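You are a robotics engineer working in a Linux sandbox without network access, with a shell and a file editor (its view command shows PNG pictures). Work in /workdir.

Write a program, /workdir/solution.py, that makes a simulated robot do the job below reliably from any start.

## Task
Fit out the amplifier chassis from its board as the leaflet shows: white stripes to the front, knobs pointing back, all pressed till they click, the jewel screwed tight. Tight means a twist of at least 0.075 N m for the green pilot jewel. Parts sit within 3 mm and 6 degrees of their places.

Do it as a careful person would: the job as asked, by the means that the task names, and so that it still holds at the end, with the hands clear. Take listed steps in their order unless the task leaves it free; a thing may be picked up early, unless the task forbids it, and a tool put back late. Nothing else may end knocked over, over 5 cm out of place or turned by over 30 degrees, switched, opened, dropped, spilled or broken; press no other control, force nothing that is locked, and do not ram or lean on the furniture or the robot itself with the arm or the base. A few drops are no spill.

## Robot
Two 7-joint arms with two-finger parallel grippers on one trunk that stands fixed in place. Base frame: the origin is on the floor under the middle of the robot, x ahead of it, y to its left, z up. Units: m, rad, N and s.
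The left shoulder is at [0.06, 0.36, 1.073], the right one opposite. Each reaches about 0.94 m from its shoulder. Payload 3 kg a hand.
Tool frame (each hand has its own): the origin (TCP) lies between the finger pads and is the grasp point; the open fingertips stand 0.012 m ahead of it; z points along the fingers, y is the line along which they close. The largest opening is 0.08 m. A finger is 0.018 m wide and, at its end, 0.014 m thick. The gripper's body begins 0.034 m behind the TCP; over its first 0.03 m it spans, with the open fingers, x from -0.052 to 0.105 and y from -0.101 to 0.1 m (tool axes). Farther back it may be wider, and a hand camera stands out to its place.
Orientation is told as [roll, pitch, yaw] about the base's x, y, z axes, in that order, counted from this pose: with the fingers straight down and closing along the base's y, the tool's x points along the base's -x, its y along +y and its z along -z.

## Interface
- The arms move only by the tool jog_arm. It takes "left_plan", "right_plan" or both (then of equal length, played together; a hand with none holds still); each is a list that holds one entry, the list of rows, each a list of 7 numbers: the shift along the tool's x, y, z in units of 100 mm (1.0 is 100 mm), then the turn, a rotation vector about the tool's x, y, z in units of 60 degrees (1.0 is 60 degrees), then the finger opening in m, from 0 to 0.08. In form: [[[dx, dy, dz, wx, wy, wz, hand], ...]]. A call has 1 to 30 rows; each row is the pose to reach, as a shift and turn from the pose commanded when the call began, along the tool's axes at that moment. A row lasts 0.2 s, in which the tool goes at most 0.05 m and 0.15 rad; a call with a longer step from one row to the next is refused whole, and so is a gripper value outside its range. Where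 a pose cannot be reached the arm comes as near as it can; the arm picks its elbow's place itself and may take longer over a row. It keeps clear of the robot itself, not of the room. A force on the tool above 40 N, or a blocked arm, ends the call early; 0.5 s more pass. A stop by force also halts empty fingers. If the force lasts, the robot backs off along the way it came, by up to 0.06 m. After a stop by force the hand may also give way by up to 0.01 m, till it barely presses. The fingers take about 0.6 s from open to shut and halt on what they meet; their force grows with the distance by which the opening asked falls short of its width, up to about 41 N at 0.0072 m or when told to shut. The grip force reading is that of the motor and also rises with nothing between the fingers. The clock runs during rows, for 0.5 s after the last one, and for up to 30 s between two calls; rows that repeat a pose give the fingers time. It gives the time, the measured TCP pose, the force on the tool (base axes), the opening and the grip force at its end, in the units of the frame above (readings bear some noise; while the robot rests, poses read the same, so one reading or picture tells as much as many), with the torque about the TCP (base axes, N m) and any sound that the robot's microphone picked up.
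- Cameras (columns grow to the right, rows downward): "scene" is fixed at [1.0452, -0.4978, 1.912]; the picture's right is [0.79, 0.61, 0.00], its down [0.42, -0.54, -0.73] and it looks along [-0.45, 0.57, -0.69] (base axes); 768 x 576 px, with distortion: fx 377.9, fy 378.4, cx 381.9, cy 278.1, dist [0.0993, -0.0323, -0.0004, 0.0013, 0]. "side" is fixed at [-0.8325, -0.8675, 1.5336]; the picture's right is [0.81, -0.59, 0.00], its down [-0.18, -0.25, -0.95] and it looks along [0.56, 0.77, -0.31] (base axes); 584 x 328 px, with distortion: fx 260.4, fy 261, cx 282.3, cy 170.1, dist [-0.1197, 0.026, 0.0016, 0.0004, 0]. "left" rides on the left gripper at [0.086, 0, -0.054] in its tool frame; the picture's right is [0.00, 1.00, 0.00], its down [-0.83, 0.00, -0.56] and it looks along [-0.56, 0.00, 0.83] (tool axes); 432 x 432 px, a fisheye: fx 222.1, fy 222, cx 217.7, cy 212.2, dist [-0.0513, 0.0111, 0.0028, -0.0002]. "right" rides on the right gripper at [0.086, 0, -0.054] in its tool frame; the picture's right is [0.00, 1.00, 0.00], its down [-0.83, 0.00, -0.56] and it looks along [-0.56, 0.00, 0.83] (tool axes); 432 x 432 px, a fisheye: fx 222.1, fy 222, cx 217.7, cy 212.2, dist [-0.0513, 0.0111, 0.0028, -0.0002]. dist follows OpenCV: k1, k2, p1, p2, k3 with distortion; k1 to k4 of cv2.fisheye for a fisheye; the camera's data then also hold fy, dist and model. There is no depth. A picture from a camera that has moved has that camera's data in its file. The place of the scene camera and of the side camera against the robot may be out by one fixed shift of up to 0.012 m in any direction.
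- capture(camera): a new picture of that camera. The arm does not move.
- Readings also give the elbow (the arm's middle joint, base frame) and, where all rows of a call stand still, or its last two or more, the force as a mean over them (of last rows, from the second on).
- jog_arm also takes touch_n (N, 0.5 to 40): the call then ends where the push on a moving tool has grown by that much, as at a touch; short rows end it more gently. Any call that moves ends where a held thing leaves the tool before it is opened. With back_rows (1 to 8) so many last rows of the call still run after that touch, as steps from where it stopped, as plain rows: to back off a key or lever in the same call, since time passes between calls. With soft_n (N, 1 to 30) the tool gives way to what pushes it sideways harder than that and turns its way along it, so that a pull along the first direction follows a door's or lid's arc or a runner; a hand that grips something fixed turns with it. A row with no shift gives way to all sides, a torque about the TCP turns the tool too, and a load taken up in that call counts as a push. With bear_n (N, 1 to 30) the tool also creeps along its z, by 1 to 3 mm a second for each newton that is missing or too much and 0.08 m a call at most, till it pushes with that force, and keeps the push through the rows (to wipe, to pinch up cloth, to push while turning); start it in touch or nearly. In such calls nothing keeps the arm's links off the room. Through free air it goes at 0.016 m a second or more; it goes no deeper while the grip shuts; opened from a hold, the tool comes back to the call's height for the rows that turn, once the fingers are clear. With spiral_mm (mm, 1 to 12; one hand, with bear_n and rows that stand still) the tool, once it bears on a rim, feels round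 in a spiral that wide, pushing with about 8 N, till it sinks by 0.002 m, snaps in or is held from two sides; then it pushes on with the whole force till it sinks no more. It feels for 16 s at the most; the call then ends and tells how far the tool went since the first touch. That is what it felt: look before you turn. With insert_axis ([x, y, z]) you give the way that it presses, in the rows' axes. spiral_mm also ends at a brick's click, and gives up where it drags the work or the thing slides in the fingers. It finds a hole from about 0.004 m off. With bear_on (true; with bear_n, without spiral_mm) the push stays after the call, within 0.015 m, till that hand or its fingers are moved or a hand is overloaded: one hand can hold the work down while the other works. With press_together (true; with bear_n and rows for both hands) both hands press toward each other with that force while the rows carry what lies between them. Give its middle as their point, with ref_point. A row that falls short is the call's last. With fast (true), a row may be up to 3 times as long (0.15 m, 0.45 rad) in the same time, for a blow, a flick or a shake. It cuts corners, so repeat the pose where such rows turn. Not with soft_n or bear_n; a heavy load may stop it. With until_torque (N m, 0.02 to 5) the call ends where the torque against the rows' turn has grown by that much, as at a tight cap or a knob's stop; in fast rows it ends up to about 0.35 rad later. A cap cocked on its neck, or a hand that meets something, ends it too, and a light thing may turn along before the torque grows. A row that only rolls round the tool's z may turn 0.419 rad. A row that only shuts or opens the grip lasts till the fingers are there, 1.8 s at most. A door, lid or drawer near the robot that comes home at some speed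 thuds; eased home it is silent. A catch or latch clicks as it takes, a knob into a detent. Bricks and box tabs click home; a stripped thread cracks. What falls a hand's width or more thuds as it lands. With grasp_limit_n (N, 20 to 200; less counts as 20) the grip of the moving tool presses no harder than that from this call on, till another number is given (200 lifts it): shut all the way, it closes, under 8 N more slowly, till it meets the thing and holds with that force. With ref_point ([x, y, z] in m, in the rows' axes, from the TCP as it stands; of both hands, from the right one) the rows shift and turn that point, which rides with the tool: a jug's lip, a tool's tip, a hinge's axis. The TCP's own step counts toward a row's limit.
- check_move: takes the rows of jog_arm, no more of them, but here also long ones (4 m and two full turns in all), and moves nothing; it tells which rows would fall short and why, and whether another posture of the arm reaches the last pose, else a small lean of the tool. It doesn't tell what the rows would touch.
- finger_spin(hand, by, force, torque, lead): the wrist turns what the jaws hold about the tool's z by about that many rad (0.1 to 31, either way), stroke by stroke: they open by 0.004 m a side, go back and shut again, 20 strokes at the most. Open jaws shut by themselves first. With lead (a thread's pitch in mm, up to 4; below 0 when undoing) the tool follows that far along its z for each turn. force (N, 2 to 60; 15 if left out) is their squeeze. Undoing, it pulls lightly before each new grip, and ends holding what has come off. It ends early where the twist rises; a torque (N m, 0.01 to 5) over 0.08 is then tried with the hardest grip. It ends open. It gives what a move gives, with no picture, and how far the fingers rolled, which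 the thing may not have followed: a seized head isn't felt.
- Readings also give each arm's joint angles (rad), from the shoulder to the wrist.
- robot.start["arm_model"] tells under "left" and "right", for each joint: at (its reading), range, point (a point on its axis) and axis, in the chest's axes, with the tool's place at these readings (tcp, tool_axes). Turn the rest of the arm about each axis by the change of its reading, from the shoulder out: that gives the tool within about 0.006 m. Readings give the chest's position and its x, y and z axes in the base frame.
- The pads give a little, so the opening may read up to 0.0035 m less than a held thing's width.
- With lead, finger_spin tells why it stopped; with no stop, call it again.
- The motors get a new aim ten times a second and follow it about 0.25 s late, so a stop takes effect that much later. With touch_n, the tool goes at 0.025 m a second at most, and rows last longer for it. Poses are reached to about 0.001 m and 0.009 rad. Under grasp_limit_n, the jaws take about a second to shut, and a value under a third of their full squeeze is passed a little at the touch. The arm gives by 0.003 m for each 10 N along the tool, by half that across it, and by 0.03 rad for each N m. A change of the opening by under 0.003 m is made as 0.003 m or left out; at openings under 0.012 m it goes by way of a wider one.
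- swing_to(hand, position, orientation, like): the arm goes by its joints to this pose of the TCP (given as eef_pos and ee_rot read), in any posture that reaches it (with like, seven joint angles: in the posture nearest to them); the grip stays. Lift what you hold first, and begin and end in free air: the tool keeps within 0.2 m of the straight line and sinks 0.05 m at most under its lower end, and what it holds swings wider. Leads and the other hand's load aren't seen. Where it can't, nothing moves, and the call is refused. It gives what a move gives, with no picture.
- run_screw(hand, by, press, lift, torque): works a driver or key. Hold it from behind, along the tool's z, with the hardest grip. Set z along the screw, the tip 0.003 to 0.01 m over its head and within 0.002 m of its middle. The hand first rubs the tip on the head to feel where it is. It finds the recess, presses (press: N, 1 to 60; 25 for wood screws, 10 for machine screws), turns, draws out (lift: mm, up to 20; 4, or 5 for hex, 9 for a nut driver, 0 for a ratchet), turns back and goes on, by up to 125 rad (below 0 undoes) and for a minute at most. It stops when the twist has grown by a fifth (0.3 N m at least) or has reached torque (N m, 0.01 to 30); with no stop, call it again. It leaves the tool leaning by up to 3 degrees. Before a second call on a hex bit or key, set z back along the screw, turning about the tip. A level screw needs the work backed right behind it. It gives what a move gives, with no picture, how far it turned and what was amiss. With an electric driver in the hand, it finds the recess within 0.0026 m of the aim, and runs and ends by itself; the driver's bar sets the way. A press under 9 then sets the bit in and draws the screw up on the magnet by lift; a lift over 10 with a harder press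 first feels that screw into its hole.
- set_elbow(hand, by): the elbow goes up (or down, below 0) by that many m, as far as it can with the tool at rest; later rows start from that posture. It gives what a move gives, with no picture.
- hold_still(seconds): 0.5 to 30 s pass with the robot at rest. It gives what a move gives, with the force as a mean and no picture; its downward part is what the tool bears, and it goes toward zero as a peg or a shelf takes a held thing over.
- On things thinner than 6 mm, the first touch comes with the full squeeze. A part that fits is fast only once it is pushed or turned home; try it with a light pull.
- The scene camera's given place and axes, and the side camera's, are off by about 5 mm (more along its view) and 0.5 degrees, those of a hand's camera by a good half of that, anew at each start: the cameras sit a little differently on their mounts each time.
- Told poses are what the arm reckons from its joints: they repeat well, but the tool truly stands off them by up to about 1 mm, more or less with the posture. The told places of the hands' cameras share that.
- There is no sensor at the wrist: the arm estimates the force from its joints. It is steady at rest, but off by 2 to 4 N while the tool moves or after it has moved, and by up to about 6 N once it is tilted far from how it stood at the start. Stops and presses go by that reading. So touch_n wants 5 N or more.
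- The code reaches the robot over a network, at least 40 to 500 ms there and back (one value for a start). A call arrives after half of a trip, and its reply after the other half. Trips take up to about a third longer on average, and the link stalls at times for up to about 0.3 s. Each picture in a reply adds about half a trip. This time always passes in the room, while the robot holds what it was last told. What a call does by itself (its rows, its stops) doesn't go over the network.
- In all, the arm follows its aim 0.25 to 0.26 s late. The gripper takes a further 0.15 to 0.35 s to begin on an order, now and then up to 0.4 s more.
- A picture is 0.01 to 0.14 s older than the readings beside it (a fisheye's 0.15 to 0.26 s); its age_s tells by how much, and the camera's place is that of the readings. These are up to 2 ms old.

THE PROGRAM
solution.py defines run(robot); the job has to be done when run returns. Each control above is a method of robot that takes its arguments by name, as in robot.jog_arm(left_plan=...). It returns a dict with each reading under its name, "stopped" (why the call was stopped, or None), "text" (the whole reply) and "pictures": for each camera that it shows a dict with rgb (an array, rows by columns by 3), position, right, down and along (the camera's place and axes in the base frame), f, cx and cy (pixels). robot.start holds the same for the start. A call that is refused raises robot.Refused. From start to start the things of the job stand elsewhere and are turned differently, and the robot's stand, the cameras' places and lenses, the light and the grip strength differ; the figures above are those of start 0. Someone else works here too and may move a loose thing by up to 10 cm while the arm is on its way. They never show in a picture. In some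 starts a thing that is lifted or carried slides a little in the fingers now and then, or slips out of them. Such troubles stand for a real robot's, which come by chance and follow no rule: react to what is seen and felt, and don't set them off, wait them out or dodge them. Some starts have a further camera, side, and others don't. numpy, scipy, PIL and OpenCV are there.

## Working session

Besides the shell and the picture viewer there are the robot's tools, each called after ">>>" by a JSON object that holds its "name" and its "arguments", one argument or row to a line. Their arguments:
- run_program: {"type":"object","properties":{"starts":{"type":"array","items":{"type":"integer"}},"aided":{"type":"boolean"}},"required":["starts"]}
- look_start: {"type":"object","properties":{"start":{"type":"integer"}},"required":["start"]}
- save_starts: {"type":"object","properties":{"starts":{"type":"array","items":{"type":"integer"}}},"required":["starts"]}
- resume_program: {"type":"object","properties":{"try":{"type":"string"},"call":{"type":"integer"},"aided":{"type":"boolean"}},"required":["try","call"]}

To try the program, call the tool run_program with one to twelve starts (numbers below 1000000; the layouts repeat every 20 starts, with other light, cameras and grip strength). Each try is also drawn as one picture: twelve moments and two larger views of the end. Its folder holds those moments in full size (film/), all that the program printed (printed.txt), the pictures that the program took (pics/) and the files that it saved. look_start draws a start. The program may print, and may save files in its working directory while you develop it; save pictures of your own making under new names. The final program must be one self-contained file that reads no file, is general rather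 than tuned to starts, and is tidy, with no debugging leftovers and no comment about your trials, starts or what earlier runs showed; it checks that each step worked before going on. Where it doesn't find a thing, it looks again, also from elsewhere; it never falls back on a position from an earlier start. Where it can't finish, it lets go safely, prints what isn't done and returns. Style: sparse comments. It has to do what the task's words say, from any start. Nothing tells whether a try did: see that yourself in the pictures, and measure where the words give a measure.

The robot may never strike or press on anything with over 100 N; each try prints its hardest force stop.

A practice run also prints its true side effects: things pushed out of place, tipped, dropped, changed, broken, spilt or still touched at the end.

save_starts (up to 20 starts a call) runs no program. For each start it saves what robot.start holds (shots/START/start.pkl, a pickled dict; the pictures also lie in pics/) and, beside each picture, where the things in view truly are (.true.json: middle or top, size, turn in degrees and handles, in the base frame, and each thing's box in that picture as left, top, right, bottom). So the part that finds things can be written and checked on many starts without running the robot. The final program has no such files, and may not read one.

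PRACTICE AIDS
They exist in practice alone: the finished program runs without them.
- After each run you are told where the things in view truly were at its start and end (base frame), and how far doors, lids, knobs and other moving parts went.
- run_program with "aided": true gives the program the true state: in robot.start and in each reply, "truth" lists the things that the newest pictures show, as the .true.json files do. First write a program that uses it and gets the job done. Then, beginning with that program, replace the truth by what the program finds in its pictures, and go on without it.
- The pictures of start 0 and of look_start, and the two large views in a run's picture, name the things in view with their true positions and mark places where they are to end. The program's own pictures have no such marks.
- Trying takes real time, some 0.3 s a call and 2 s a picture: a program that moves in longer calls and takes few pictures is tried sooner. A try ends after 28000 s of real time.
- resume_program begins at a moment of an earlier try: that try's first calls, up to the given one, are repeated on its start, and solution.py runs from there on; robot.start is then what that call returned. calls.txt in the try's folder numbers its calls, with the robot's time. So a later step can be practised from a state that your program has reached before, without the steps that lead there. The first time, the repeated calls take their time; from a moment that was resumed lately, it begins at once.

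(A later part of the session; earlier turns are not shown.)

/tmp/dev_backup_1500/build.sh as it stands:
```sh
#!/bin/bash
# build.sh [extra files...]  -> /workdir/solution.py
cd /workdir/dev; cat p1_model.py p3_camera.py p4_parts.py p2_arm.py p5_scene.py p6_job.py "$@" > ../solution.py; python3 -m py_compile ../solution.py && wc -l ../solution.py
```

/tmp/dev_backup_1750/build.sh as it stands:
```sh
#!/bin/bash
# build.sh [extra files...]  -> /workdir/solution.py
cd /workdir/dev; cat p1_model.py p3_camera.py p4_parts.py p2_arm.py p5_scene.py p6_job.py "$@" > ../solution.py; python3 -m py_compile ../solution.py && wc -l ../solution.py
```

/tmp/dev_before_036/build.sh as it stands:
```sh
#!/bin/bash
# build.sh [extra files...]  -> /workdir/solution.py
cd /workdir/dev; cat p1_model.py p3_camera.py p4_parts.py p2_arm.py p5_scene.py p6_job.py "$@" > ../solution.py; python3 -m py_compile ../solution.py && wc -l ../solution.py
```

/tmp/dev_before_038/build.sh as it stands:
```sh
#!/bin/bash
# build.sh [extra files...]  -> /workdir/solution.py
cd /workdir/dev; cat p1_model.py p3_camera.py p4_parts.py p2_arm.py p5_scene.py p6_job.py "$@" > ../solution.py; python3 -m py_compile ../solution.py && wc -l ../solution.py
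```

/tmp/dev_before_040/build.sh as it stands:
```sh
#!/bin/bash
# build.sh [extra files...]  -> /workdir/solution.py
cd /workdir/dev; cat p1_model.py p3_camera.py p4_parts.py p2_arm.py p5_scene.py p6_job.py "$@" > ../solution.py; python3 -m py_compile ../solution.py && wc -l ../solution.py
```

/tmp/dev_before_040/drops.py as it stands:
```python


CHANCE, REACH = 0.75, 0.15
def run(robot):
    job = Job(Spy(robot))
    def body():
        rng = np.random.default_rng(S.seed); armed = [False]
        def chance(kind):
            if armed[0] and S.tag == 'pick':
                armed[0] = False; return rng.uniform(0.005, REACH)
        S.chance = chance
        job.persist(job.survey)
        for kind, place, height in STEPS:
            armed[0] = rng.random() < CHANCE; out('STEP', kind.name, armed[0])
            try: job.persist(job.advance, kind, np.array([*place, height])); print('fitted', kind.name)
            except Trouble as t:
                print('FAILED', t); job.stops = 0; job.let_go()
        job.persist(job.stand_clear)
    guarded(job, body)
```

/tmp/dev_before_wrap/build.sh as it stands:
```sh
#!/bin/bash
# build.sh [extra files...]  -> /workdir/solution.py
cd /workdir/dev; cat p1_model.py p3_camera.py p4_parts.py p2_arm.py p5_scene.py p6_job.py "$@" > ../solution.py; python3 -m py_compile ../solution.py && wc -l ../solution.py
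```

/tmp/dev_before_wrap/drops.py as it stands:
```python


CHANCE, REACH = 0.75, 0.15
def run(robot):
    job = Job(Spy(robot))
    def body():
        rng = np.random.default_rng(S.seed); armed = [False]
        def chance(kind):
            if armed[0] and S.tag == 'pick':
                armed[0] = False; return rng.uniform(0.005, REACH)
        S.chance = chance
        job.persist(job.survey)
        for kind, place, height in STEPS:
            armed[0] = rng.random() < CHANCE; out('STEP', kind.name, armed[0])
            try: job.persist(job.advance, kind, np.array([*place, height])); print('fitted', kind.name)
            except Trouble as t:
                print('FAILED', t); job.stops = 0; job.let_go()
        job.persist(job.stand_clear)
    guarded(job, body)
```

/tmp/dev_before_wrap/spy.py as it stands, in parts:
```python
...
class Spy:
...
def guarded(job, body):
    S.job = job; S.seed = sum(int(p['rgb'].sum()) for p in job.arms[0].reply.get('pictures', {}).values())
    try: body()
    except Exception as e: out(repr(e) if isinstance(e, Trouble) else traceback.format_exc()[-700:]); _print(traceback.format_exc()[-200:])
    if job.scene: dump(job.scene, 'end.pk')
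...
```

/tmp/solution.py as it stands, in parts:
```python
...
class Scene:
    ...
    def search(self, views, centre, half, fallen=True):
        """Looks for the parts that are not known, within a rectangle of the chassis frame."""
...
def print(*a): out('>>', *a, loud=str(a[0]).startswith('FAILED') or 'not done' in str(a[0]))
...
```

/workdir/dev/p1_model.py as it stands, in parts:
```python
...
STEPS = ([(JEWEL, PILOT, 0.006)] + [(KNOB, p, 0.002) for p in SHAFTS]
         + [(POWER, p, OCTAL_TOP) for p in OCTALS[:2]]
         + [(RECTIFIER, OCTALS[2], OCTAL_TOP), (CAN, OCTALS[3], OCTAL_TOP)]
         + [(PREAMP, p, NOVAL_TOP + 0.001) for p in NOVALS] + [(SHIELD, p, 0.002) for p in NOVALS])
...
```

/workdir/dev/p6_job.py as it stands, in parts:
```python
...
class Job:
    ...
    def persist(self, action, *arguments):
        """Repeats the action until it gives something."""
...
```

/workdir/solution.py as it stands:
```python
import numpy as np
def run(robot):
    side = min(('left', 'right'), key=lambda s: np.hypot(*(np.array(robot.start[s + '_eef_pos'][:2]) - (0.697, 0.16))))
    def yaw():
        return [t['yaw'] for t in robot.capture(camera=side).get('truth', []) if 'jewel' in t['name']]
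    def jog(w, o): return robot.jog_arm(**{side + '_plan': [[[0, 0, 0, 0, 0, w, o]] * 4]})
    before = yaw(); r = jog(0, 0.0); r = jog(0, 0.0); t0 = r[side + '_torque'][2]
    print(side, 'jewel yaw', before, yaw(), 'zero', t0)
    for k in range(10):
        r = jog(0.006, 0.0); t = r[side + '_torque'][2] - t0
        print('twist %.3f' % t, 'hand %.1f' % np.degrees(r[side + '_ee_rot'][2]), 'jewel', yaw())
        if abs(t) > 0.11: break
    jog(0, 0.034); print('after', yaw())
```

>>> {"name": "resume_program", "arguments": {
  "try": "040_start63",
  "call": 100,
  "aided": true
}}

```text
start 63: the program ran to its end; ended at 322 s after 12 calls; force stops 0; side effects: none; picture: runs/043_start63/film.png
truly, at the start (base frame, m): blue filter can middle [0.75, 0.365, 0.934], turned -65.0 degrees; brown-based rectifier valve middle [0.75, 0.29, 0.937], turned -120.0 degrees; tall power valve middle [0.825, 0.29, 0.947], turned -75.0 degrees; tall power valve middle [0.825, 0.365, 0.947], turned -110.0 degrees; small preamp valve middle [0.825, -0.172, 0.924], turned -90.0 degrees; small preamp valve middle [0.825, -0.227, 0.924], turned -90.0 degrees; small preamp valve middle [0.825, -0.282, 0.924], turned -90.0 degrees; valve shield middle [0.75, -0.172, 0.926], turned -90.0 degrees; valve shield middle [0.75, -0.227, 0.926], turned -90.0 degrees; valve shield middle [0.75, -0.282, 0.926], turned -90.0 degrees; oxblood pointer knob middle [0.68, 0.29, 0.904], turned -50.0 degrees; oxblood pointer knob middle [0.68, 0.365, 0.904], turned -115.0 degrees; green pilot jewel middle [0.68, -0.225, 0.903], turned -90.0 degrees; flux cleaner spray trigger middle [0.955, -0.39, 1.06], turned to -0.0 degrees (shut 0.0, open 20.0); amplifier chassis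 middle [0.763, 0.05, 0.954], turned -90.0 degrees; pedal enclosure middle [0.925, -0.24, 0.895], turned 180.0 degrees
truly, at the end (base frame, m): blue filter can middle [0.75, 0.365, 0.934], turned -65.0 degrees; brown-based rectifier valve middle [0.75, 0.29, 0.937], turned -120.0 degrees; tall power valve middle [0.825, 0.29, 0.947], turned -75.0 degrees; tall power valve middle [0.825, 0.365, 0.947], turned -110.0 degrees; small preamp valve middle [0.825, -0.172, 0.924], turned -90.0 degrees; small preamp valve middle [0.825, -0.227, 0.924], turned -90.0 degrees; small preamp valve middle [0.825, -0.282, 0.924], turned -90.0 degrees; valve shield middle [0.75, -0.172, 0.926], turned -90.0 degrees; valve shield middle [0.75, -0.227, 0.926], turned -90.0 degrees; valve shield middle [0.75, -0.282, 0.926], turned -90.0 degrees; oxblood pointer knob middle [0.68, 0.29, 0.904], turned -50.0 degrees; oxblood pointer knob middle [0.68, 0.365, 0.904], turned -115.0 degrees; green pilot jewel middle [0.697, 0.16, 0.955], turned -168.0 degrees; amplifier chassis middle [0.763, 0.05, 0.954], turned -90.0 degrees; amplifier kit board middle [0.755, 0.05, 0.894], turned -90.0 degrees; rechargeable cell middle [0.935, 0.15, 0.887], turned -172.0 degrees
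truly, parts that move: flux cleaner spray trigger turns from 0 (shut) to 20 (open) degrees: -0 at the start, -0 to -0 on the way, -0 at the end; cell tester test button slides from 0 (shut) to 4 (open) mm: -0 at the start, -0 to -0 on the way, -0 at the end
left jewel yaw [-167.0] [-167.0] zero -0.01
twist -0.010 hand 44.8 jewel [-167.0]
twist 0.110 hand 44.4 jewel [-167.0]
twist 0.190 hand 44.1 jewel [-167.0]
after [-168.0]
```

```bash
cd /workdir/dev; ./build.sh; cmp ../solution.py /tmp/solution_clean_040.py && echo same
```

```text
1784 ../solution.py
same
```

>>> {"name": "run_program", "arguments": {
  "starts": [68,69,70,71,72,73,74,75,76,77],
  "aided": false
}}

```text
start 68: the program ran to its end; ended at 718 s after 368 calls; force stops 1, the hardest at 43 N; side effects: none; picture: runs/044_start68/film.png
truly, at the start (base frame, m): blue filter can middle [0.75, 0.365, 0.934], turned -65.0 degrees; brown-based rectifier valve middle [0.75, 0.29, 0.937], turned -120.0 degrees; tall power valve middle [0.825, 0.29, 0.947], turned -75.0 degrees; tall power valve middle [0.825, 0.365, 0.947], turned -110.0 degrees; small preamp valve middle [0.825, -0.172, 0.924], turned -90.0 degrees; small preamp valve middle [0.825, -0.227, 0.924], turned -90.0 degrees; small preamp valve middle [0.825, -0.282, 0.924], turned -90.0 degrees; valve shield middle [0.75, -0.172, 0.926], turned -90.0 degrees; valve shield middle [0.75, -0.227, 0.926], turned -90.0 degrees; valve shield middle [0.75, -0.282, 0.926], turned -90.0 degrees; oxblood pointer knob middle [0.68, 0.29, 0.904], turned -50.0 degrees; oxblood pointer knob middle [0.68, 0.365, 0.904], turned -115.0 degrees; green pilot jewel middle [0.68, -0.225, 0.903], turned -90.0 degrees; amplifier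 chassis middle [0.763, 0.05, 0.954], turned -90.0 degrees; amplifier kit board middle [0.755, 0.05, 0.894], turned -90.0 degrees
truly, at the end (base frame, m): blue filter can middle [0.747, 0.195, 0.982], turned -91.0 degrees; brown-based rectifier valve middle [0.748, 0.125, 0.985], turned -90.0 degrees; tall power valve middle [0.816, 0.09, 0.995], turned -95.0 degrees; tall power valve middle [0.816, 0.02, 0.995], turned -90.0 degrees; valve shield middle [0.747, 0.025, 0.976], turned -104.0 degrees; valve shield middle [0.747, -0.03, 0.976], turned -15.0 degrees; valve shield middle [0.747, -0.085, 0.976], turned -60.0 degrees; oxblood pointer knob middle [0.697, 0.0, 0.954], turned -89.0 degrees; oxblood pointer knob middle [0.697, -0.06, 0.954], turned -92.0 degrees; green pilot jewel middle [0.697, 0.16, 0.955], turned -151.0 degrees; amplifier leaflet middle [0.735, 0.647, 1.013], turned -90.0 degrees; flux cleaner spray trigger middle [0.955, -0.39, 1.06], turned to -0.0 degrees (shut 0.0, open 20.0); amplifier chassis middle [0.763, 0.05, 0.954], turned -90.0 degrees; amplifier kit board middle [0.755, 0.05, 0.894], turned -90.0 degrees
truly, parts that move: flux cleaner spray trigger turns from 0 (shut) to 20 (open) degrees: -0 at the start, -0 to -0 on the way, -0 at the end; cell tester test button slides from 0 (shut) to 4 (open) mm: -0 at the start, -0 to -0 on the way, -0 at the end; tester bay spring contact slides from 0 (shut) to 5 (open) mm: -0 at the start, -0 to -0 on the way, -0 at the end
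fitted the jewel
fitted the knob
fitted the knob
fitted the power valve
fitted the power valve
fitted the rectifier
fitted the filter can
fitted the preamp valve
fitted the preamp valve
fitted the preamp valve
fitted the shield
fitted the shield
fitted the shield

start 69: the program ran to its end; ended at 802 s after 378 calls; force stops 0; side effects: none; picture: runs/044_start69/film.png
truly, at the start (base frame, m): blue filter can middle [0.75, 0.365, 0.934], turned -65.0 degrees; brown-based rectifier valve middle [0.75, 0.29, 0.937], turned -120.0 degrees; tall power valve middle [0.825, 0.29, 0.947], turned -75.0 degrees; tall power valve middle [0.825, 0.365, 0.947], turned -110.0 degrees; small preamp valve middle [0.825, -0.172, 0.924], turned -90.0 degrees; small preamp valve middle [0.825, -0.227, 0.924], turned -90.0 degrees; small preamp valve middle [0.825, -0.282, 0.924], turned -90.0 degrees; valve shield middle [0.75, -0.172, 0.926], turned -90.0 degrees; valve shield middle [0.75, -0.227, 0.926], turned -90.0 degrees; valve shield middle [0.75, -0.282, 0.926], turned -90.0 degrees; oxblood pointer knob middle [0.68, 0.29, 0.904], turned -50.0 degrees; oxblood pointer knob middle [0.68, 0.365, 0.904], turned -115.0 degrees; green pilot jewel middle [0.68, -0.225, 0.903], turned -90.0 degrees; amplifier chassis middle [0.763, 0.05, 0.954], turned -90.0 degrees
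truly, at the end (base frame, m): blue filter can middle [0.747, 0.195, 0.982], turned -92.0 degrees; brown-based rectifier valve middle [0.748, 0.125, 0.985], turned -91.0 degrees; tall power valve middle [0.816, 0.09, 0.995], turned -89.0 degrees; tall power valve middle [0.816, 0.02, 0.995], turned -91.0 degrees; valve shield middle [0.747, 0.025, 0.976], turned -101.0 degrees; valve shield middle [0.747, -0.03, 0.976], turned -10.0 degrees; valve shield middle [0.747, -0.085, 0.976], turned -60.0 degrees; oxblood pointer knob middle [0.697, 0.0, 0.954], turned -90.0 degrees; oxblood pointer knob middle [0.697, -0.06, 0.954], turned -91.0 degrees; green pilot jewel middle [0.697, 0.16, 0.955], turned -151.0 degrees; amplifier leaflet middle [0.774, 0.638, 1.013], turned -89.0 degrees; flux cleaner spray trigger middle [0.955, -0.39, 1.06], turned to -0.0 degrees (shut 0.0, open 20.0); amplifier chassis middle [0.763, 0.05, 0.954], turned -90.0 degrees; amplifier kit board middle [0.755, 0.05, 0.894], turned -90.0 degrees
truly, parts that move: flux cleaner spray trigger turns from 0 (shut) to 20 (open) degrees: -0 at the start, -0 to -0 on the way, -0 at the end; cell tester test button slides from 0 (shut) to 4 (open) mm: -0 at the start, -0 to -0 on the way, -0 at the end; tester bay spring contact slides from 0 (shut) to 5 (open) mm: -0 at the start, -0 to -0 on the way, -0 at the end
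fitted the jewel
fitted the knob
fitted the knob
fitted the power valve
fitted the power valve
fitted the rectifier
fitted the filter can
fitted the preamp valve
fitted the preamp valve
fitted the preamp valve
fitted the shield
fitted the shield
fitted the shield

start 70: the program ran to its end; ended at 779 s after 384 calls; force stops 0; side effects: none; picture: runs/044_start70/film.png
truly, at the start (base frame, m): blue filter can middle [0.75, 0.365, 0.934], turned -65.0 degrees; brown-based rectifier valve middle [0.75, 0.29, 0.937], turned -120.0 degrees; tall power valve middle [0.825, 0.29, 0.947], turned -75.0 degrees; tall power valve middle [0.825, 0.365, 0.947], turned -110.0 degrees; small preamp valve middle [0.825, -0.172, 0.924], turned -90.0 degrees; small preamp valve middle [0.825, -0.227, 0.924], turned -90.0 degrees; small preamp valve middle [0.825, -0.282, 0.924], turned -90.0 degrees; valve shield middle [0.75, -0.172, 0.926], turned -90.0 degrees; valve shield middle [0.75, -0.227, 0.926], turned -90.0 degrees; valve shield middle [0.75, -0.282, 0.926], turned -90.0 degrees; oxblood pointer knob middle [0.68, 0.29, 0.904], turned -50.0 degrees; oxblood pointer knob middle [0.68, 0.365, 0.904], turned -115.0 degrees; green pilot jewel middle [0.68, -0.225, 0.903], turned -90.0 degrees; amplifier chassis middle [0.763, 0.05, 0.954], turned -90.0 degrees; amplifier kit board middle [0.755, 0.05, 0.894], turned -90.0 degrees; flux cleaner spray trigger middle [0.955, -0.39, 1.06], turned to -0.0 degrees (shut 0.0, open 20.0)
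truly, at the end (base frame, m): blue filter can middle [0.747, 0.195, 0.982], turned -90.0 degrees; brown-based rectifier valve middle [0.748, 0.125, 0.985], turned -90.0 degrees; tall power valve middle [0.815, 0.09, 0.995], turned -89.0 degrees; tall power valve middle [0.815, 0.02, 0.995], turned -91.0 degrees; valve shield middle [0.747, 0.025, 0.976], turned -100.0 degrees; valve shield middle [0.747, -0.03, 0.976], turned -9.0 degrees; valve shield middle [0.747, -0.085, 0.976], turned -59.0 degrees; oxblood pointer knob middle [0.697, 0.0, 0.954], turned -90.0 degrees; oxblood pointer knob middle [0.697, -0.06, 0.954], turned -91.0 degrees; green pilot jewel middle [0.697, 0.16, 0.955], turned -150.0 degrees; amplifier leaflet middle [0.786, 0.644, 1.013], turned -90.0 degrees; amplifier chassis middle [0.763, 0.05, 0.954], turned -90.0 degrees; amplifier kit board middle [0.755, 0.05, 0.894], turned -90.0 degrees
truly, parts that move: flux cleaner spray trigger turns from 0 (shut) to 20 (open) degrees: -0 at the start, -0 to -0 on the way, -0 at the end; tester bay spring contact slides from 0 (shut) to 5 (open) mm: -0 at the start, -0 to -0 on the way, -0 at the end; cell tester test button slides from 0 (shut) to 4 (open) mm: -0 at the start, -0 to -0 on the way, -0 at the end
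fitted the jewel
fitted the knob
fitted the knob
fitted the power valve
fitted the power valve
fitted the rectifier
fitted the filter can
fitted the preamp valve
fitted the preamp valve
fitted the preamp valve
fitted the shield
fitted the shield
fitted the shield

start 71: the program ran to its end; ended at 749 s after 369 calls; force stops 0; side effects: none; picture: runs/044_start71/film.png
truly, at the start (base frame, m): blue filter can middle [0.75, 0.365, 0.934], turned -65.0 degrees; brown-based rectifier valve middle [0.75, 0.29, 0.937], turned -120.0 degrees; tall power valve middle [0.825, 0.29, 0.947], turned -75.0 degrees; tall power valve middle [0.825, 0.365, 0.947], turned -110.0 degrees; small preamp valve middle [0.825, -0.172, 0.924], turned -90.0 degrees; small preamp valve middle [0.825, -0.227, 0.924], turned -90.0 degrees; small preamp valve middle [0.825, -0.282, 0.924], turned -90.0 degrees; valve shield middle [0.75, -0.172, 0.926], turned -90.0 degrees; valve shield middle [0.75, -0.227, 0.926], turned -90.0 degrees; valve shield middle [0.75, -0.282, 0.926], turned -90.0 degrees; oxblood pointer knob middle [0.68, 0.29, 0.904], turned -50.0 degrees; oxblood pointer knob middle [0.68, 0.365, 0.904], turned -115.0 degrees; green pilot jewel middle [0.68, -0.225, 0.903], turned -90.0 degrees; amplifier chassis middle [0.763, 0.05, 0.954], turned -90.0 degrees; amplifier kit board middle [0.755, 0.05, 0.894], turned -90.0 degrees
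truly, at the end (base frame, m): blue filter can middle [0.747, 0.195, 0.982], turned -91.0 degrees; brown-based rectifier valve middle [0.748, 0.125, 0.985], turned -90.0 degrees; tall power valve middle [0.816, 0.09, 0.995], turned -89.0 degrees; tall power valve middle [0.816, 0.02, 0.995], turned -91.0 degrees; valve shield middle [0.747, 0.025, 0.976], turned -105.0 degrees; valve shield middle [0.747, -0.03, 0.976], turned -13.0 degrees; valve shield middle [0.747, -0.085, 0.976], turned -60.0 degrees; oxblood pointer knob middle [0.697, 0.0, 0.954], turned -91.0 degrees; oxblood pointer knob middle [0.697, -0.06, 0.954], turned -90.0 degrees; green pilot jewel middle [0.697, 0.16, 0.955], turned -153.0 degrees; amplifier leaflet middle [0.737, 0.648, 1.013], turned -90.0 degrees; amplifier chassis middle [0.763, 0.05, 0.954], turned -90.0 degrees; amplifier kit board middle [0.755, 0.05, 0.894], turned -90.0 degrees
truly, parts that move: flux cleaner spray trigger turns from 0 (shut) to 20 (open) degrees: -0 at the start, -0 to -0 on the way, -0 at the end; cell tester test button slides from 0 (shut) to 4 (open) mm: -0 at the start, -0 to -0 on the way, -0 at the end; tester bay spring contact slides from 0 (shut) to 5 (open) mm: -0 at the start, -0 to -0 on the way, -0 at the end
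fitted the jewel
fitted the knob
fitted the knob
fitted the power valve
fitted the power valve
fitted the rectifier
fitted the filter can
fitted the preamp valve
fitted the preamp valve
fitted the preamp valve
fitted the shield
fitted the shield
fitted the shield

start 72: the program ran to its end; ended at 841 s after 366 calls; force stops 0; side effects: none; picture: runs/044_start72/film.png
truly, at the start (base frame, m): blue filter can middle [0.75, 0.365, 0.934], turned -65.0 degrees; brown-based rectifier valve middle [0.75, 0.29, 0.937], turned -120.0 degrees; tall power valve middle [0.825, 0.29, 0.947], turned -75.0 degrees; tall power valve middle [0.825, 0.365, 0.947], turned -110.0 degrees; small preamp valve middle [0.825, -0.172, 0.924], turned -90.0 degrees; small preamp valve middle [0.825, -0.227, 0.924], turned -90.0 degrees; small preamp valve middle [0.825, -0.282, 0.924], turned -90.0 degrees; valve shield middle [0.75, -0.172, 0.926], turned -90.0 degrees; valve shield middle [0.75, -0.227, 0.926], turned -90.0 degrees; valve shield middle [0.75, -0.282, 0.926], turned -90.0 degrees; oxblood pointer knob middle [0.68, 0.29, 0.904], turned -50.0 degrees; oxblood pointer knob middle [0.68, 0.365, 0.904], turned -115.0 degrees; green pilot jewel middle [0.68, -0.225, 0.903], turned -90.0 degrees; flux cleaner spray trigger middle [0.955, -0.39, 1.06], turned to -0.0 degrees (shut 0.0, open 20.0); pedal enclosure middle [0.925, -0.24, 0.895], turned 180.0 degrees; amplifier chassis middle [0.763, 0.05, 0.954], turned -90.0 degrees
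truly, at the end (base frame, m): blue filter can middle [0.747, 0.195, 0.982], turned -91.0 degrees; brown-based rectifier valve middle [0.748, 0.125, 0.985], turned -90.0 degrees; tall power valve middle [0.816, 0.09, 0.995], turned -92.0 degrees; tall power valve middle [0.816, 0.02, 0.995], turned -91.0 degrees; valve shield middle [0.747, 0.025, 0.976], turned -103.0 degrees; valve shield middle [0.747, -0.03, 0.976], turned -11.0 degrees; valve shield middle [0.747, -0.085, 0.976], turned -60.0 degrees; oxblood pointer knob middle [0.697, 0.0, 0.954], turned -90.0 degrees; oxblood pointer knob middle [0.697, -0.06, 0.954], turned -88.0 degrees; green pilot jewel middle [0.697, 0.16, 0.955], turned 131.0 degrees; amplifier leaflet middle [0.751, 0.643, 1.013], turned -87.0 degrees; flux cleaner spray trigger middle [0.955, -0.39, 1.06], turned to -0.0 degrees (shut 0.0, open 20.0); amplifier chassis middle [0.763, 0.05, 0.954], turned -90.0 degrees; amplifier kit board middle [0.755, 0.05, 0.894], turned -90.0 degrees
truly, parts that move: flux cleaner spray trigger turns from 0 (shut) to 20 (open) degrees: -0 at the start, -0 to -0 on the way, -0 at the end; tester bay spring contact slides from 0 (shut) to 5 (open) mm: -0 at the start, -0 to -0 on the way, -0 at the end; cell tester test button slides from 0 (shut) to 4 (open) mm: -0 at the start, -0 to -0 on the way, -0 at the end
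fitted the jewel
fitted the knob
fitted the knob
fitted the power valve
fitted the power valve
fitted the rectifier
fitted the filter can
fitted the preamp valve
fitted the preamp valve
fitted the preamp valve
fitted the shield
fitted the shield
fitted the shield

start 73: the program ran to its end; ended at 791 s after 398 calls; force stops 0; side effects: none; picture: runs/044_start73/film.png
truly, at the start (base frame, m): blue filter can middle [0.75, 0.365, 0.934], turned -65.0 degrees; brown-based rectifier valve middle [0.75, 0.29, 0.937], turned -120.0 degrees; tall power valve middle [0.825, 0.29, 0.947], turned -75.0 degrees; tall power valve middle [0.825, 0.365, 0.947], turned -110.0 degrees; small preamp valve middle [0.825, -0.172, 0.924], turned -90.0 degrees; small preamp valve middle [0.825, -0.227, 0.924], turned -90.0 degrees; small preamp valve middle [0.825, -0.282, 0.924], turned -90.0 degrees; valve shield middle [0.75, -0.172, 0.926], turned -90.0 degrees; valve shield middle [0.75, -0.227, 0.926], turned -90.0 degrees; valve shield middle [0.75, -0.282, 0.926], turned -90.0 degrees; oxblood pointer knob middle [0.68, 0.29, 0.904], turned -50.0 degrees; oxblood pointer knob middle [0.68, 0.365, 0.904], turned -115.0 degrees; green pilot jewel middle [0.68, -0.225, 0.903], turned -90.0 degrees; amplifier chassis middle [0.763, 0.05, 0.954], turned -90.0 degrees; flux cleaner spray trigger middle [0.955, -0.39, 1.06], turned to -0.0 degrees (shut 0.0, open 20.0); amplifier kit board middle [0.755, 0.05, 0.894], turned -90.0 degrees
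truly, at the end (base frame, m): blue filter can middle [0.747, 0.195, 0.982], turned -91.0 degrees; brown-based rectifier valve middle [0.748, 0.125, 0.985], turned -91.0 degrees; tall power valve middle [0.816, 0.09, 0.995], turned -91.0 degrees; tall power valve middle [0.816, 0.02, 0.995], turned -92.0 degrees; valve shield middle [0.747, 0.025, 0.976], turned -100.0 degrees; valve shield middle [0.747, -0.03, 0.976], turned -13.0 degrees; valve shield middle [0.747, -0.085, 0.976], turned -60.0 degrees; oxblood pointer knob middle [0.697, 0.0, 0.954], turned -89.0 degrees; oxblood pointer knob middle [0.697, -0.06, 0.954], turned -91.0 degrees; green pilot jewel middle [0.697, 0.16, 0.955], turned -149.0 degrees; amplifier leaflet middle [0.741, 0.647, 1.013], turned -90.0 degrees; flux cleaner spray trigger middle [0.955, -0.39, 1.06], turned to -0.0 degrees (shut 0.0, open 20.0); amplifier chassis middle [0.763, 0.05, 0.954], turned -90.0 degrees; amplifier kit board middle [0.755, 0.05, 0.894], turned -90.0 degrees
truly, parts that move: flux cleaner spray trigger turns from 0 (shut) to 20 (open) degrees: -0 at the start, -0 to -0 on the way, -0 at the end; tester bay spring contact slides from 0 (shut) to 5 (open) mm: -0 at the start, -0 to -0 on the way, -0 at the end; cell tester test button slides from 0 (shut) to 4 (open) mm: -0 at the start, -0 to -0 on the way, -0 at the end
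fitted the jewel
fitted the knob
fitted the knob
fitted the power valve
fitted the power valve
fitted the rectifier
fitted the filter can
fitted the preamp valve
fitted the preamp valve
fitted the preamp valve
fitted the shield
fitted the shield
fitted the shield

start 74: the program ran to its end; ended at 748 s after 354 calls; force stops 0; side effects: none; picture: runs/044_start74/film.png
truly, at the start (base frame, m): blue filter can middle [0.75, 0.365, 0.934], turned -65.0 degrees; brown-based rectifier valve middle [0.75, 0.29, 0.937], turned -120.0 degrees; tall power valve middle [0.825, 0.29, 0.947], turned -75.0 degrees; tall power valve middle [0.825, 0.365, 0.947], turned -110.0 degrees; small preamp valve middle [0.825, -0.172, 0.924], turned -90.0 degrees; small preamp valve middle [0.825, -0.227, 0.924], turned -90.0 degrees; small preamp valve middle [0.825, -0.282, 0.924], turned -90.0 degrees; valve shield middle [0.75, -0.172, 0.926], turned -90.0 degrees; valve shield middle [0.75, -0.227, 0.926], turned -90.0 degrees; valve shield middle [0.75, -0.282, 0.926], turned -90.0 degrees; oxblood pointer knob middle [0.68, 0.29, 0.904], turned -50.0 degrees; oxblood pointer knob middle [0.68, 0.365, 0.904], turned -115.0 degrees; green pilot jewel middle [0.68, -0.225, 0.903], turned -90.0 degrees; amplifier chassis middle [0.763, 0.05, 0.954], turned -90.0 degrees; amplifier kit board middle [0.755, 0.05, 0.894], turned -90.0 degrees
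truly, at the end (base frame, m): blue filter can middle [0.747, 0.195, 0.982], turned -92.0 degrees; brown-based rectifier valve middle [0.748, 0.125, 0.985], turned -90.0 degrees; tall power valve middle [0.816, 0.09, 0.995], turned -89.0 degrees; tall power valve middle [0.816, 0.02, 0.995], turned -92.0 degrees; valve shield middle [0.747, 0.025, 0.976], turned -104.0 degrees; valve shield middle [0.747, -0.03, 0.976], turned -13.0 degrees; valve shield middle [0.747, -0.085, 0.976], turned -60.0 degrees; oxblood pointer knob middle [0.697, 0.0, 0.954], turned -91.0 degrees; oxblood pointer knob middle [0.697, -0.06, 0.954], turned -91.0 degrees; green pilot jewel middle [0.697, 0.16, 0.955], turned 132.0 degrees; amplifier leaflet middle [0.745, 0.64, 1.013], turned -90.0 degrees; flux cleaner spray trigger middle [0.955, -0.39, 1.06], turned to -0.0 degrees (shut 0.0, open 20.0); amplifier chassis middle [0.763, 0.05, 0.954], turned -90.0 degrees; amplifier kit board middle [0.755, 0.05, 0.894], turned -90.0 degrees
truly, parts that move: flux cleaner spray trigger turns from 0 (shut) to 20 (open) degrees: -0 at the start, -0 to -0 on the way, -0 at the end; cell tester test button slides from 0 (shut) to 4 (open) mm: -0 at the start, -0 to -0 on the way, -0 at the end; tester bay spring contact slides from 0 (shut) to 5 (open) mm: -0 at the start, -0 to -0 on the way, -0 at the end
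fitted the jewel
fitted the knob
fitted the knob
fitted the power valve
fitted the power valve
fitted the rectifier
fitted the filter can
fitted the preamp valve
fitted the preamp valve
fitted the preamp valve
fitted the shield
fitted the shield
fitted the shield

start 75: the program ran to its end; ended at 748 s after 361 calls; force stops 0; side effects: none; picture: runs/044_start75/film.png
truly, at the start (base frame, m): blue filter can middle [0.75, 0.365, 0.934], turned -65.0 degrees; brown-based rectifier valve middle [0.75, 0.29, 0.937], turned -120.0 degrees; tall power valve middle [0.825, 0.29, 0.947], turned -75.0 degrees; tall power valve middle [0.825, 0.365, 0.947], turned -110.0 degrees; small preamp valve middle [0.825, -0.172, 0.924], turned -90.0 degrees; small preamp valve middle [0.825, -0.227, 0.924], turned -90.0 degrees; small preamp valve middle [0.825, -0.282, 0.924], turned -90.0 degrees; valve shield middle [0.75, -0.172, 0.926], turned -90.0 degrees; valve shield middle [0.75, -0.227, 0.926], turned -90.0 degrees; valve shield middle [0.75, -0.282, 0.926], turned -90.0 degrees; oxblood pointer knob middle [0.68, 0.29, 0.904], turned -50.0 degrees; oxblood pointer knob middle [0.68, 0.365, 0.904], turned -115.0 degrees; green pilot jewel middle [0.68, -0.225, 0.903], turned -90.0 degrees
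truly, at the end (base frame, m): blue filter can middle [0.747, 0.195, 0.982], turned -91.0 degrees; brown-based rectifier valve middle [0.747, 0.125, 0.985], turned -90.0 degrees; tall power valve middle [0.816, 0.09, 0.995], turned -91.0 degrees; tall power valve middle [0.816, 0.02, 0.995], turned -92.0 degrees; valve shield middle [0.747, 0.025, 0.976], turned -104.0 degrees; valve shield middle [0.747, -0.03, 0.976], turned -10.0 degrees; valve shield middle [0.747, -0.085, 0.976], turned -60.0 degrees; oxblood pointer knob middle [0.697, 0.0, 0.954], turned -89.0 degrees; oxblood pointer knob middle [0.697, -0.06, 0.954], turned -89.0 degrees; green pilot jewel middle [0.697, 0.16, 0.955], turned -166.0 degrees; amplifier leaflet middle [0.745, 0.64, 1.013], turned -90.0 degrees; flux cleaner spray trigger middle [0.955, -0.39, 1.06], turned to -0.0 degrees (shut 0.0, open 20.0); amplifier chassis middle [0.763, 0.05, 0.954], turned -90.0 degrees; amplifier kit board middle [0.755, 0.05, 0.894], turned -90.0 degrees
truly, parts that move: flux cleaner spray trigger turns from 0 (shut) to 20 (open) degrees: -0 at the start, -0 to -0 on the way, -0 at the end; tester bay spring contact slides from 0 (shut) to 5 (open) mm: -0 at the start, -0 to -0 on the way, -0 at the end; cell tester test button slides from 0 (shut) to 4 (open) mm: -0 at the start, -0 to -0 on the way, -0 at the end
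fitted the jewel
fitted the knob
fitted the knob
fitted the power valve
fitted the power valve
fitted the rectifier
fitted the filter can
fitted the preamp valve
fitted the preamp valve
fitted the preamp valve
fitted the shield
fitted the shield
fitted the shield

start 76: the program ran to its end; ended at 736 s after 352 calls; force stops 0; side effects: none; picture: runs/044_start76/film.png
truly, at the start (base frame, m): blue filter can middle [0.75, 0.365, 0.934], turned -65.0 degrees; brown-based rectifier valve middle [0.75, 0.29, 0.937], turned -120.0 degrees; tall power valve middle [0.825, 0.29, 0.947], turned -75.0 degrees; tall power valve middle [0.825, 0.365, 0.947], turned -110.0 degrees; small preamp valve middle [0.825, -0.172, 0.924], turned -90.0 degrees; small preamp valve middle [0.825, -0.227, 0.924], turned -90.0 degrees; small preamp valve middle [0.825, -0.282, 0.924], turned -90.0 degrees; valve shield middle [0.75, -0.172, 0.926], turned -90.0 degrees; valve shield middle [0.75, -0.227, 0.926], turned -90.0 degrees; valve shield middle [0.75, -0.282, 0.926], turned -90.0 degrees; oxblood pointer knob middle [0.68, 0.29, 0.904], turned -50.0 degrees; oxblood pointer knob middle [0.68, 0.365, 0.904], turned -115.0 degrees; green pilot jewel middle [0.68, -0.225, 0.903], turned -90.0 degrees; flux cleaner spray trigger middle [0.955, -0.389, 1.06], turned to -0.0 degrees (shut 0.0, open 20.0); amplifier leaflet middle [0.745, 0.64, 1.013], turned -90.0 degrees
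truly, at the end (base frame, m): blue filter can middle [0.747, 0.195, 0.982], turned -90.0 degrees; brown-based rectifier valve middle [0.748, 0.125, 0.985], turned -91.0 degrees; tall power valve middle [0.815, 0.09, 0.995], turned -89.0 degrees; tall power valve middle [0.816, 0.02, 0.995], turned -90.0 degrees; valve shield middle [0.747, 0.025, 0.976], turned -103.0 degrees; valve shield middle [0.747, -0.03, 0.976], turned -10.0 degrees; valve shield middle [0.747, -0.085, 0.976], turned -60.0 degrees; oxblood pointer knob middle [0.697, 0.0, 0.954], turned -90.0 degrees; oxblood pointer knob middle [0.697, -0.06, 0.954], turned -90.0 degrees; green pilot jewel middle [0.697, 0.16, 0.955], turned 132.0 degrees; amplifier leaflet middle [0.745, 0.64, 1.013], turned -90.0 degrees; amplifier chassis middle [0.763, 0.05, 0.954], turned -90.0 degrees; amplifier kit board middle [0.755, 0.05, 0.894], turned -90.0 degrees
truly, parts that move: flux cleaner spray trigger turns from 0 (shut) to 20 (open) degrees: -0 at the start, -0 to -0 on the way, -0 at the end; tester bay spring contact slides from 0 (shut) to 5 (open) mm: -0 at the start, -0 to -0 on the way, -0 at the end; cell tester test button slides from 0 (shut) to 4 (open) mm: -0 at the start, -0 to -0 on the way, -0 at the end
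fitted the jewel
fitted the knob
fitted the knob
fitted the power valve
fitted the power valve
fitted the rectifier
fitted the filter can
fitted the preamp valve
fitted the preamp valve
fitted the preamp valve
fitted the shield
fitted the shield
fitted the shield

start 77: the program ran to its end; ended at 759 s after 370 calls; force stops 0; side effects: none; picture: runs/044_start77/film.png
truly, at the start (base frame, m): blue filter can middle [0.75, 0.365, 0.934], turned -65.0 degrees; brown-based rectifier valve middle [0.75, 0.29, 0.937], turned -120.0 degrees; tall power valve middle [0.825, 0.29, 0.947], turned -75.0 degrees; tall power valve middle [0.825, 0.365, 0.947], turned -110.0 degrees; small preamp valve middle [0.825, -0.172, 0.924], turned -90.0 degrees; small preamp valve middle [0.825, -0.227, 0.924], turned -90.0 degrees; small preamp valve middle [0.825, -0.282, 0.924], turned -90.0 degrees; valve shield middle [0.75, -0.172, 0.926], turned -90.0 degrees; valve shield middle [0.75, -0.227, 0.926], turned -90.0 degrees; valve shield middle [0.75, -0.282, 0.926], turned -90.0 degrees; oxblood pointer knob middle [0.68, 0.29, 0.904], turned -50.0 degrees; oxblood pointer knob middle [0.68, 0.365, 0.904], turned -115.0 degrees; green pilot jewel middle [0.68, -0.225, 0.903], turned -90.0 degrees; amplifier chassis middle [0.763, 0.05, 0.954], turned -90.0 degrees; amplifier kit board middle [0.755, 0.05, 0.894], turned -90.0 degrees
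truly, at the end (base frame, m): blue filter can middle [0.747, 0.195, 0.982], turned -91.0 degrees; brown-based rectifier valve middle [0.748, 0.125, 0.985], turned -90.0 degrees; tall power valve middle [0.816, 0.09, 0.995], turned -88.0 degrees; tall power valve middle [0.816, 0.02, 0.995], turned -92.0 degrees; small preamp valve middle [0.747, 0.025, 0.975], turned -102.0 degrees; small preamp valve middle [0.747, -0.03, 0.975], turned -91.0 degrees; small preamp valve middle [0.747, -0.085, 0.975], turned -56.0 degrees; valve shield middle [0.747, 0.025, 0.976], turned -101.0 degrees; valve shield middle [0.747, -0.03, 0.976], turned -11.0 degrees; valve shield middle [0.747, -0.085, 0.976], turned -61.0 degrees; oxblood pointer knob middle [0.697, 0.0, 0.954], turned -89.0 degrees; oxblood pointer knob middle [0.697, -0.06, 0.954], turned -92.0 degrees; green pilot jewel middle [0.697, 0.16, 0.955], turned -151.0 degrees; amplifier leaflet middle [0.745, 0.64, 1.013], turned -90.0 degrees; flux cleaner spray trigger middle [0.955, -0.39, 1.06], turned to -0.0 degrees (shut 0.0, open 20.0); amplifier chassis middle [0.763, 0.05, 0.954], turned -90.0 degrees
truly, parts that move: flux cleaner spray trigger turns from 0 (shut) to 20 (open) degrees: -0 at the start, -0 to -0 on the way, -0 at the end; cell tester test button slides from 0 (shut) to 4 (open) mm: -0 at the start, -0 to -0 on the way, -0 at the end; tester bay spring contact slides from 0 (shut) to 5 (open) mm: -0 at the start, -0 to -0 on the way, -0 at the end
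fitted the jewel
fitted the knob
fitted the knob
fitted the power valve
fitted the power valve
fitted the rectifier
fitted the filter can
fitted the preamp valve
fitted the preamp valve
fitted the preamp valve
fitted the shield
fitted the shield
fitted the shield
```

```bash
cd /workdir/dev; cat > /tmp/upto5.py <<'E'


def run(robot):
    job = Job(Spy(robot))
    def body():
        job.persist(job.survey)
        for kind, place, height in STEPS[:5]:
            job.persist(job.advance, kind, np.array([*place, height]))
    guarded(job, body)
E
./build.sh spy.py /tmp/upto5.py
```

```text
1905 ../solution.py
```

>>> {"name": "run_program", "arguments": {
  "starts": [68,64],
  "aided": true
}}

```text
start 68: the program ran to its end; ended at 516 s after 236 calls; force stops 0; side effects: none; picture: runs/045_start68/film.png
truly, at the start (base frame, m): blue filter can middle [0.75, 0.365, 0.934], turned -65.0 degrees; brown-based rectifier valve middle [0.75, 0.29, 0.937], turned -120.0 degrees; tall power valve middle [0.825, 0.29, 0.947], turned -75.0 degrees; tall power valve middle [0.825, 0.365, 0.947], turned -110.0 degrees; small preamp valve middle [0.825, -0.172, 0.924], turned -90.0 degrees; small preamp valve middle [0.825, -0.227, 0.924], turned -90.0 degrees; small preamp valve middle [0.825, -0.282, 0.924], turned -90.0 degrees; valve shield middle [0.75, -0.172, 0.926], turned -90.0 degrees; valve shield middle [0.75, -0.227, 0.926], turned -90.0 degrees; valve shield middle [0.75, -0.282, 0.926], turned -90.0 degrees; oxblood pointer knob middle [0.68, 0.29, 0.904], turned -50.0 degrees; oxblood pointer knob middle [0.68, 0.365, 0.904], turned -115.0 degrees; green pilot jewel middle [0.68, -0.225, 0.903], turned -90.0 degrees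; amplifier chassis middle [0.763, 0.05, 0.954], turned -90.0 degrees; amplifier kit board middle [0.755, 0.05, 0.894], turned -90.0 degrees
truly, at the end (base frame, m): blue filter can middle [0.75, 0.365, 0.934], turned -65.0 degrees; brown-based rectifier valve middle [0.75, 0.29, 0.937], turned -120.0 degrees; tall power valve middle [0.816, 0.09, 0.995], turned -93.0 degrees; tall power valve middle [0.816, 0.02, 0.995], turned -90.0 degrees; small preamp valve middle [0.825, -0.172, 0.924], turned -90.0 degrees; small preamp valve middle [0.825, -0.227, 0.924], turned -90.0 degrees; small preamp valve middle [0.825, -0.282, 0.924], turned -90.0 degrees; valve shield middle [0.75, -0.172, 0.926], turned -90.0 degrees; valve shield middle [0.75, -0.227, 0.926], turned -90.0 degrees; valve shield middle [0.75, -0.282, 0.926], turned -90.0 degrees; oxblood pointer knob middle [0.697, 0.0, 0.954], turned -90.0 degrees; oxblood pointer knob middle [0.697, -0.06, 0.954], turned -91.0 degrees; green pilot jewel middle [0.697, 0.16, 0.955], turned -169.0 degrees; amplifier chassis middle [0.763, 0.05, 0.954], turned -90.0 degrees; amplifier kit board middle [0.755, 0.05, 0.894], turned -90.0 degrees; amplifier valve middle [0.94, 0.0, 0.921], turned 180.0 degrees
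truly, parts that move: flux cleaner spray trigger turns from 0 (shut) to 20 (open) degrees: -0 at the start, -0 to -0 on the way, -0 at the end; cell tester test button slides from 0 (shut) to 4 (open) mm: -0 at the start, -0 to -0 on the way, -0 at the end; tester bay spring contact slides from 0 (shut) to 5 (open) mm: -0 at the start, -0 to -0 on the way, -0 at the end

start 64: the program ran to its end; ended at 489 s after 236 calls; force stops 0; side effects: none; picture: runs/045_start64/film.png
truly, at the start (base frame, m): blue filter can middle [0.75, 0.365, 0.934], turned -65.0 degrees; brown-based rectifier valve middle [0.75, 0.29, 0.937], turned -120.0 degrees; tall power valve middle [0.825, 0.29, 0.947], turned -75.0 degrees; tall power valve middle [0.825, 0.365, 0.947], turned -110.0 degrees; small preamp valve middle [0.825, -0.172, 0.924], turned -90.0 degrees; small preamp valve middle [0.825, -0.227, 0.924], turned -90.0 degrees; small preamp valve middle [0.825, -0.282, 0.924], turned -90.0 degrees; valve shield middle [0.75, -0.172, 0.926], turned -90.0 degrees; valve shield middle [0.75, -0.227, 0.926], turned -90.0 degrees; valve shield middle [0.75, -0.282, 0.926], turned -90.0 degrees; oxblood pointer knob middle [0.68, 0.29, 0.904], turned -50.0 degrees; oxblood pointer knob middle [0.68, 0.365, 0.904], turned -115.0 degrees; green pilot jewel middle [0.68, -0.225, 0.903], turned -90.0 degrees; amplifier chassis middle [0.763, 0.05, 0.954], turned -90.0 degrees; amplifier kit board middle [0.755, 0.05, 0.894], turned -90.0 degrees
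truly, at the end (base frame, m): blue filter can middle [0.75, 0.365, 0.934], turned -65.0 degrees; brown-based rectifier valve middle [0.75, 0.29, 0.937], turned -120.0 degrees; tall power valve middle [0.815, 0.09, 0.995], turned -91.0 degrees; tall power valve middle [0.815, 0.02, 0.995], turned -88.0 degrees; small preamp valve middle [0.825, -0.172, 0.924], turned -90.0 degrees; small preamp valve middle [0.825, -0.227, 0.924], turned -90.0 degrees; small preamp valve middle [0.825, -0.282, 0.924], turned -90.0 degrees; valve shield middle [0.75, -0.172, 0.926], turned -90.0 degrees; valve shield middle [0.75, -0.227, 0.926], turned -90.0 degrees; valve shield middle [0.75, -0.282, 0.926], turned -90.0 degrees; oxblood pointer knob middle [0.697, 0.0, 0.954], turned -90.0 degrees; oxblood pointer knob middle [0.697, -0.06, 0.954], turned -88.0 degrees; green pilot jewel middle [0.697, 0.16, 0.955], turned -150.0 degrees; amplifier chassis middle [0.763, 0.05, 0.954], turned -90.0 degrees; amplifier kit board middle [0.755, 0.05, 0.894], turned -90.0 degrees; amplifier valve middle [0.94, 0.0, 0.921], turned 180.0 degrees
truly, parts that move: flux cleaner spray trigger turns from 0 (shut) to 20 (open) degrees: -0 at the start, -0 to -0 on the way, -0 at the end; cell tester test button slides from 0 (shut) to 4 (open) mm: -0 at the start, -0 to -0 on the way, -0 at the end; tester bay spring contact slides from 0 (shut) to 5 (open) mm: -0 at the start, -0 to -0 on the way, -0 at the end
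```

```bash
cd /workdir/dev; cp /tmp/solution_clean_040.py ../solution.py; for s in 68 64; do grep -n -A12 "take power" ../runs/045_start$s/log.txt | grep -E "take|inspect|spiral|snap|confirm|set_down" | sed 's/stopped in row.*//; s/  */ /g' | cut -c1-175; echo; done
cat > /tmp/yaws.py <<'E'
import re,glob,numpy as np
rows=[]
for f in sorted(glob.glob('/workdir/runs/0[2-4]*_start*/log.txt')):
    last=None; sp=0
    for l in open(f):
        m=re.search(r'take (power valve|rectifier|filter can|knob) #.*truth yaw (-?\d+) tilt (\d+) est (-?[\d.]+) w ([\d.]+)',l)
        if m: last=(m[1],(float(m[4])-float(m[2])+180)%360-180,float(m[5])); sp=0
        if 'spiral_mm' in l: sp=1
        m=re.search(r'confirm #\d+ \(\d+s\) (power valve|rectifier|filter can|knob) .*truth yaw (-?\d+) tilt (\d+) est (-?[\d.]+) w ([\d.]+)',l)
        if m and last: rows.append((m[1],f[14:25],last[1],last[2],sp,float(m[2]),float(m[4]),float(m[5])))
for k in ('knob','power valve','rectifier','filter can'):
    a=np.array([r[2:] for r in rows if r[0]==k]); 
    print(k,len(a),'read err %.1f±%.1f'%(a[:,0].mean(),a[:,0].std()),'final %.1f±%.1f'%(a[:,3].mean(),a[:,3].std()),'max',np.abs(a[:,3]).max(),'resid(final+readerr) %.1f'%(a[:,3]+a[:,0]).std(),'spiral n',a[:,2].sum(),'sd with/without %.1f %.1f'%((a[a[:,2]>0,3]).std() if a[:,2].sum() else 0,a[a[:,2]==0,3].std()),'confirm err %.1f±%.1f'%((a[:,4]-a[:,3])[a[:,5]>0].mean(),(a[:,4]-a[:,3])[a[:,5]>0].std()))
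print([r for r in rows if abs(r[5])>=4])
E
python3 /tmp/yaws.py
```

```text
74: 408.9 take power valve #32 [825.3 289.4 978.7][-58 20 0] err [ 0.3 -0.6 -0.8] truth yaw 15 tilt 0 est 16.7 w 0.78
75- 420.8 inspect #33 (0s) tilt 20.0 grip 70.0 err [ 0.1 -0.8 -0.9] truth yaw -2 tilt 0
79- 431.9 . l {'touch_n': 30} [ 815.5 89.1 1026.4] [-0.5, 0.2, 2.1] 0.0298 heard: snap 
81- 445.6 confirm #37 (1s) power valve err [-0.3 -1. -0.8] truth yaw -3 tilt 0 est -2.5 w 1.50
82- 445.6 plan #37 (0s) power valve [825.6 364.1 908.7] left take/put/tilt/turn [101. 75. 0. 315.] rest [824.9 289.5 908.7] mark -19 0.71
83: 450.9 take power valve #38 [825.7 364.7 978.7][101 0 0] err [ 0.7 -0.3 -0.8] truth yaw -20 tilt 0 est -18.8 w 0.71
84- 458.4 set_down 
85- 461.2 inspect #39 (0s) tilt -0.0 grip 70.0 err [-0. -0. -1.] truth yaw -45 tilt 0
89- 475.8 plan #42 (1s) power valve [824.9 289.9 908.7] left take/put/tilt/turn [-99. -55. 20. -0.] rest None mark -44 0.74
90: 478.8 take power valve #43 [825.2 290.3 978.7][-99 20 0] err [ 0.2 0.3 -0.8] truth yaw -45 tilt 0 est -43.8 w 0.74
91- 491.9 inspect #44 (0s) tilt 20.0 grip 70.0 err [-1.2 0.4 -0.3] truth yaw -1 tilt 0
95- 503.4 . l {'touch_n': 30} [ 815.4 19.6 1026.3] [0.0, -1.5, 2.7] 0.031 heard: snap 
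97- 515.9 confirm #48 (1s) power valve err [-0.3 -1.2 -0.8] truth yaw 0 tilt 1 est 0.2 w 1.61

70: 381.2 take power valve #32 [825.3 289.8 979.5][-54 20 0] err [ 0.3 -0.2 0. ] truth yaw 15 tilt 0 est 15.5 w 0.78
71- 393.8 inspect #33 (0s) tilt 20.0 grip 70.0 err [-0.3 0.5 -0.4] truth yaw 0 tilt 0
74- 402.4 . l {'touch_n': 30} [ 815.5 89.7 1027.3] [2.3, -2.1, -0.6] 0.0294 heard: snap 
76- 415.4 confirm #37 (1s) power valve err [-0.1 0.1 0. ] truth yaw -1 tilt 0 est -1.0 w 1.50
77- 415.4 plan #37 (0s) power valve [824.7 365.7 909.5] left take/put/tilt/turn [ 83. 90. 0. 350.] rest [824.8 290.2 909.5] mark -17 0.47
78: 420.7 take power valve #38 [824.8 365.5 979.5][83 0 0] err [-0.2 0.5 0. ] truth yaw -20 tilt 0 est -17.3 w 0.47
79- 428.1 set_down 
80- 431.9 inspect #39 (0s) tilt -0.0 grip 70.0 err [-0.3 1. 0. ] truth yaw -13 tilt 0
84- 452.8 plan #42 (1s) power valve [824.5 289.4 909.5] left take/put/tilt/turn [-68. -55. 20. 0.] rest None mark -13 0.98
85: 455.0 take power valve #43 [824.4 289.7 979.5][-68 20 0] err [-0.6 0.7 0. ] truth yaw -13 tilt 0 est -13.1 w 0.98
86- 468.0 inspect #44 (0s) tilt 20.0 grip 70.0 err [ 0.3 1.1 -0.2] truth yaw 1 tilt 1
89- 477.3 . l {'touch_n': 30} [ 815.2 19.8 1026.3] [1.2, -0.4, 1.0] 0.0308 heard: snap 
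91- 488.7 confirm #48 (1s) power valve err [-0.2 -0. 0. ] truth yaw 2 tilt 0 est 1.6 w 1.45

knob 49 read err 0.2±0.8 final -0.4±1.1 max 3.0 resid(final+readerr) 1.0 spiral n 6.0 sd with/without 1.5 1.0 confirm err -0.1±0.7
power valve 46 read err 0.7±1.0 final -0.8±1.6 max 3.0 resid(final+readerr) 1.2 spiral n 2.0 sd with/without 2.0 1.6 confirm err 0.3±1.0
rectifier 20 read err -0.3±1.0 final -0.3±0.8 max 2.0 resid(final+readerr) 0.7 spiral n 1.0 sd with/without 0.0 0.7 confirm err -0.5±1.1
filter can 18 read err 0.6±1.0 final -0.6±0.9 max 2.0 resid(final+readerr) 0.6 spiral n 4.0 sd with/without 0.8 0.9 confirm err 0.5±0.7
[]
```

```bash
cd /workdir/dev; ./build.sh spy.py drops.py
```

```text
1915 ../solution.py
```

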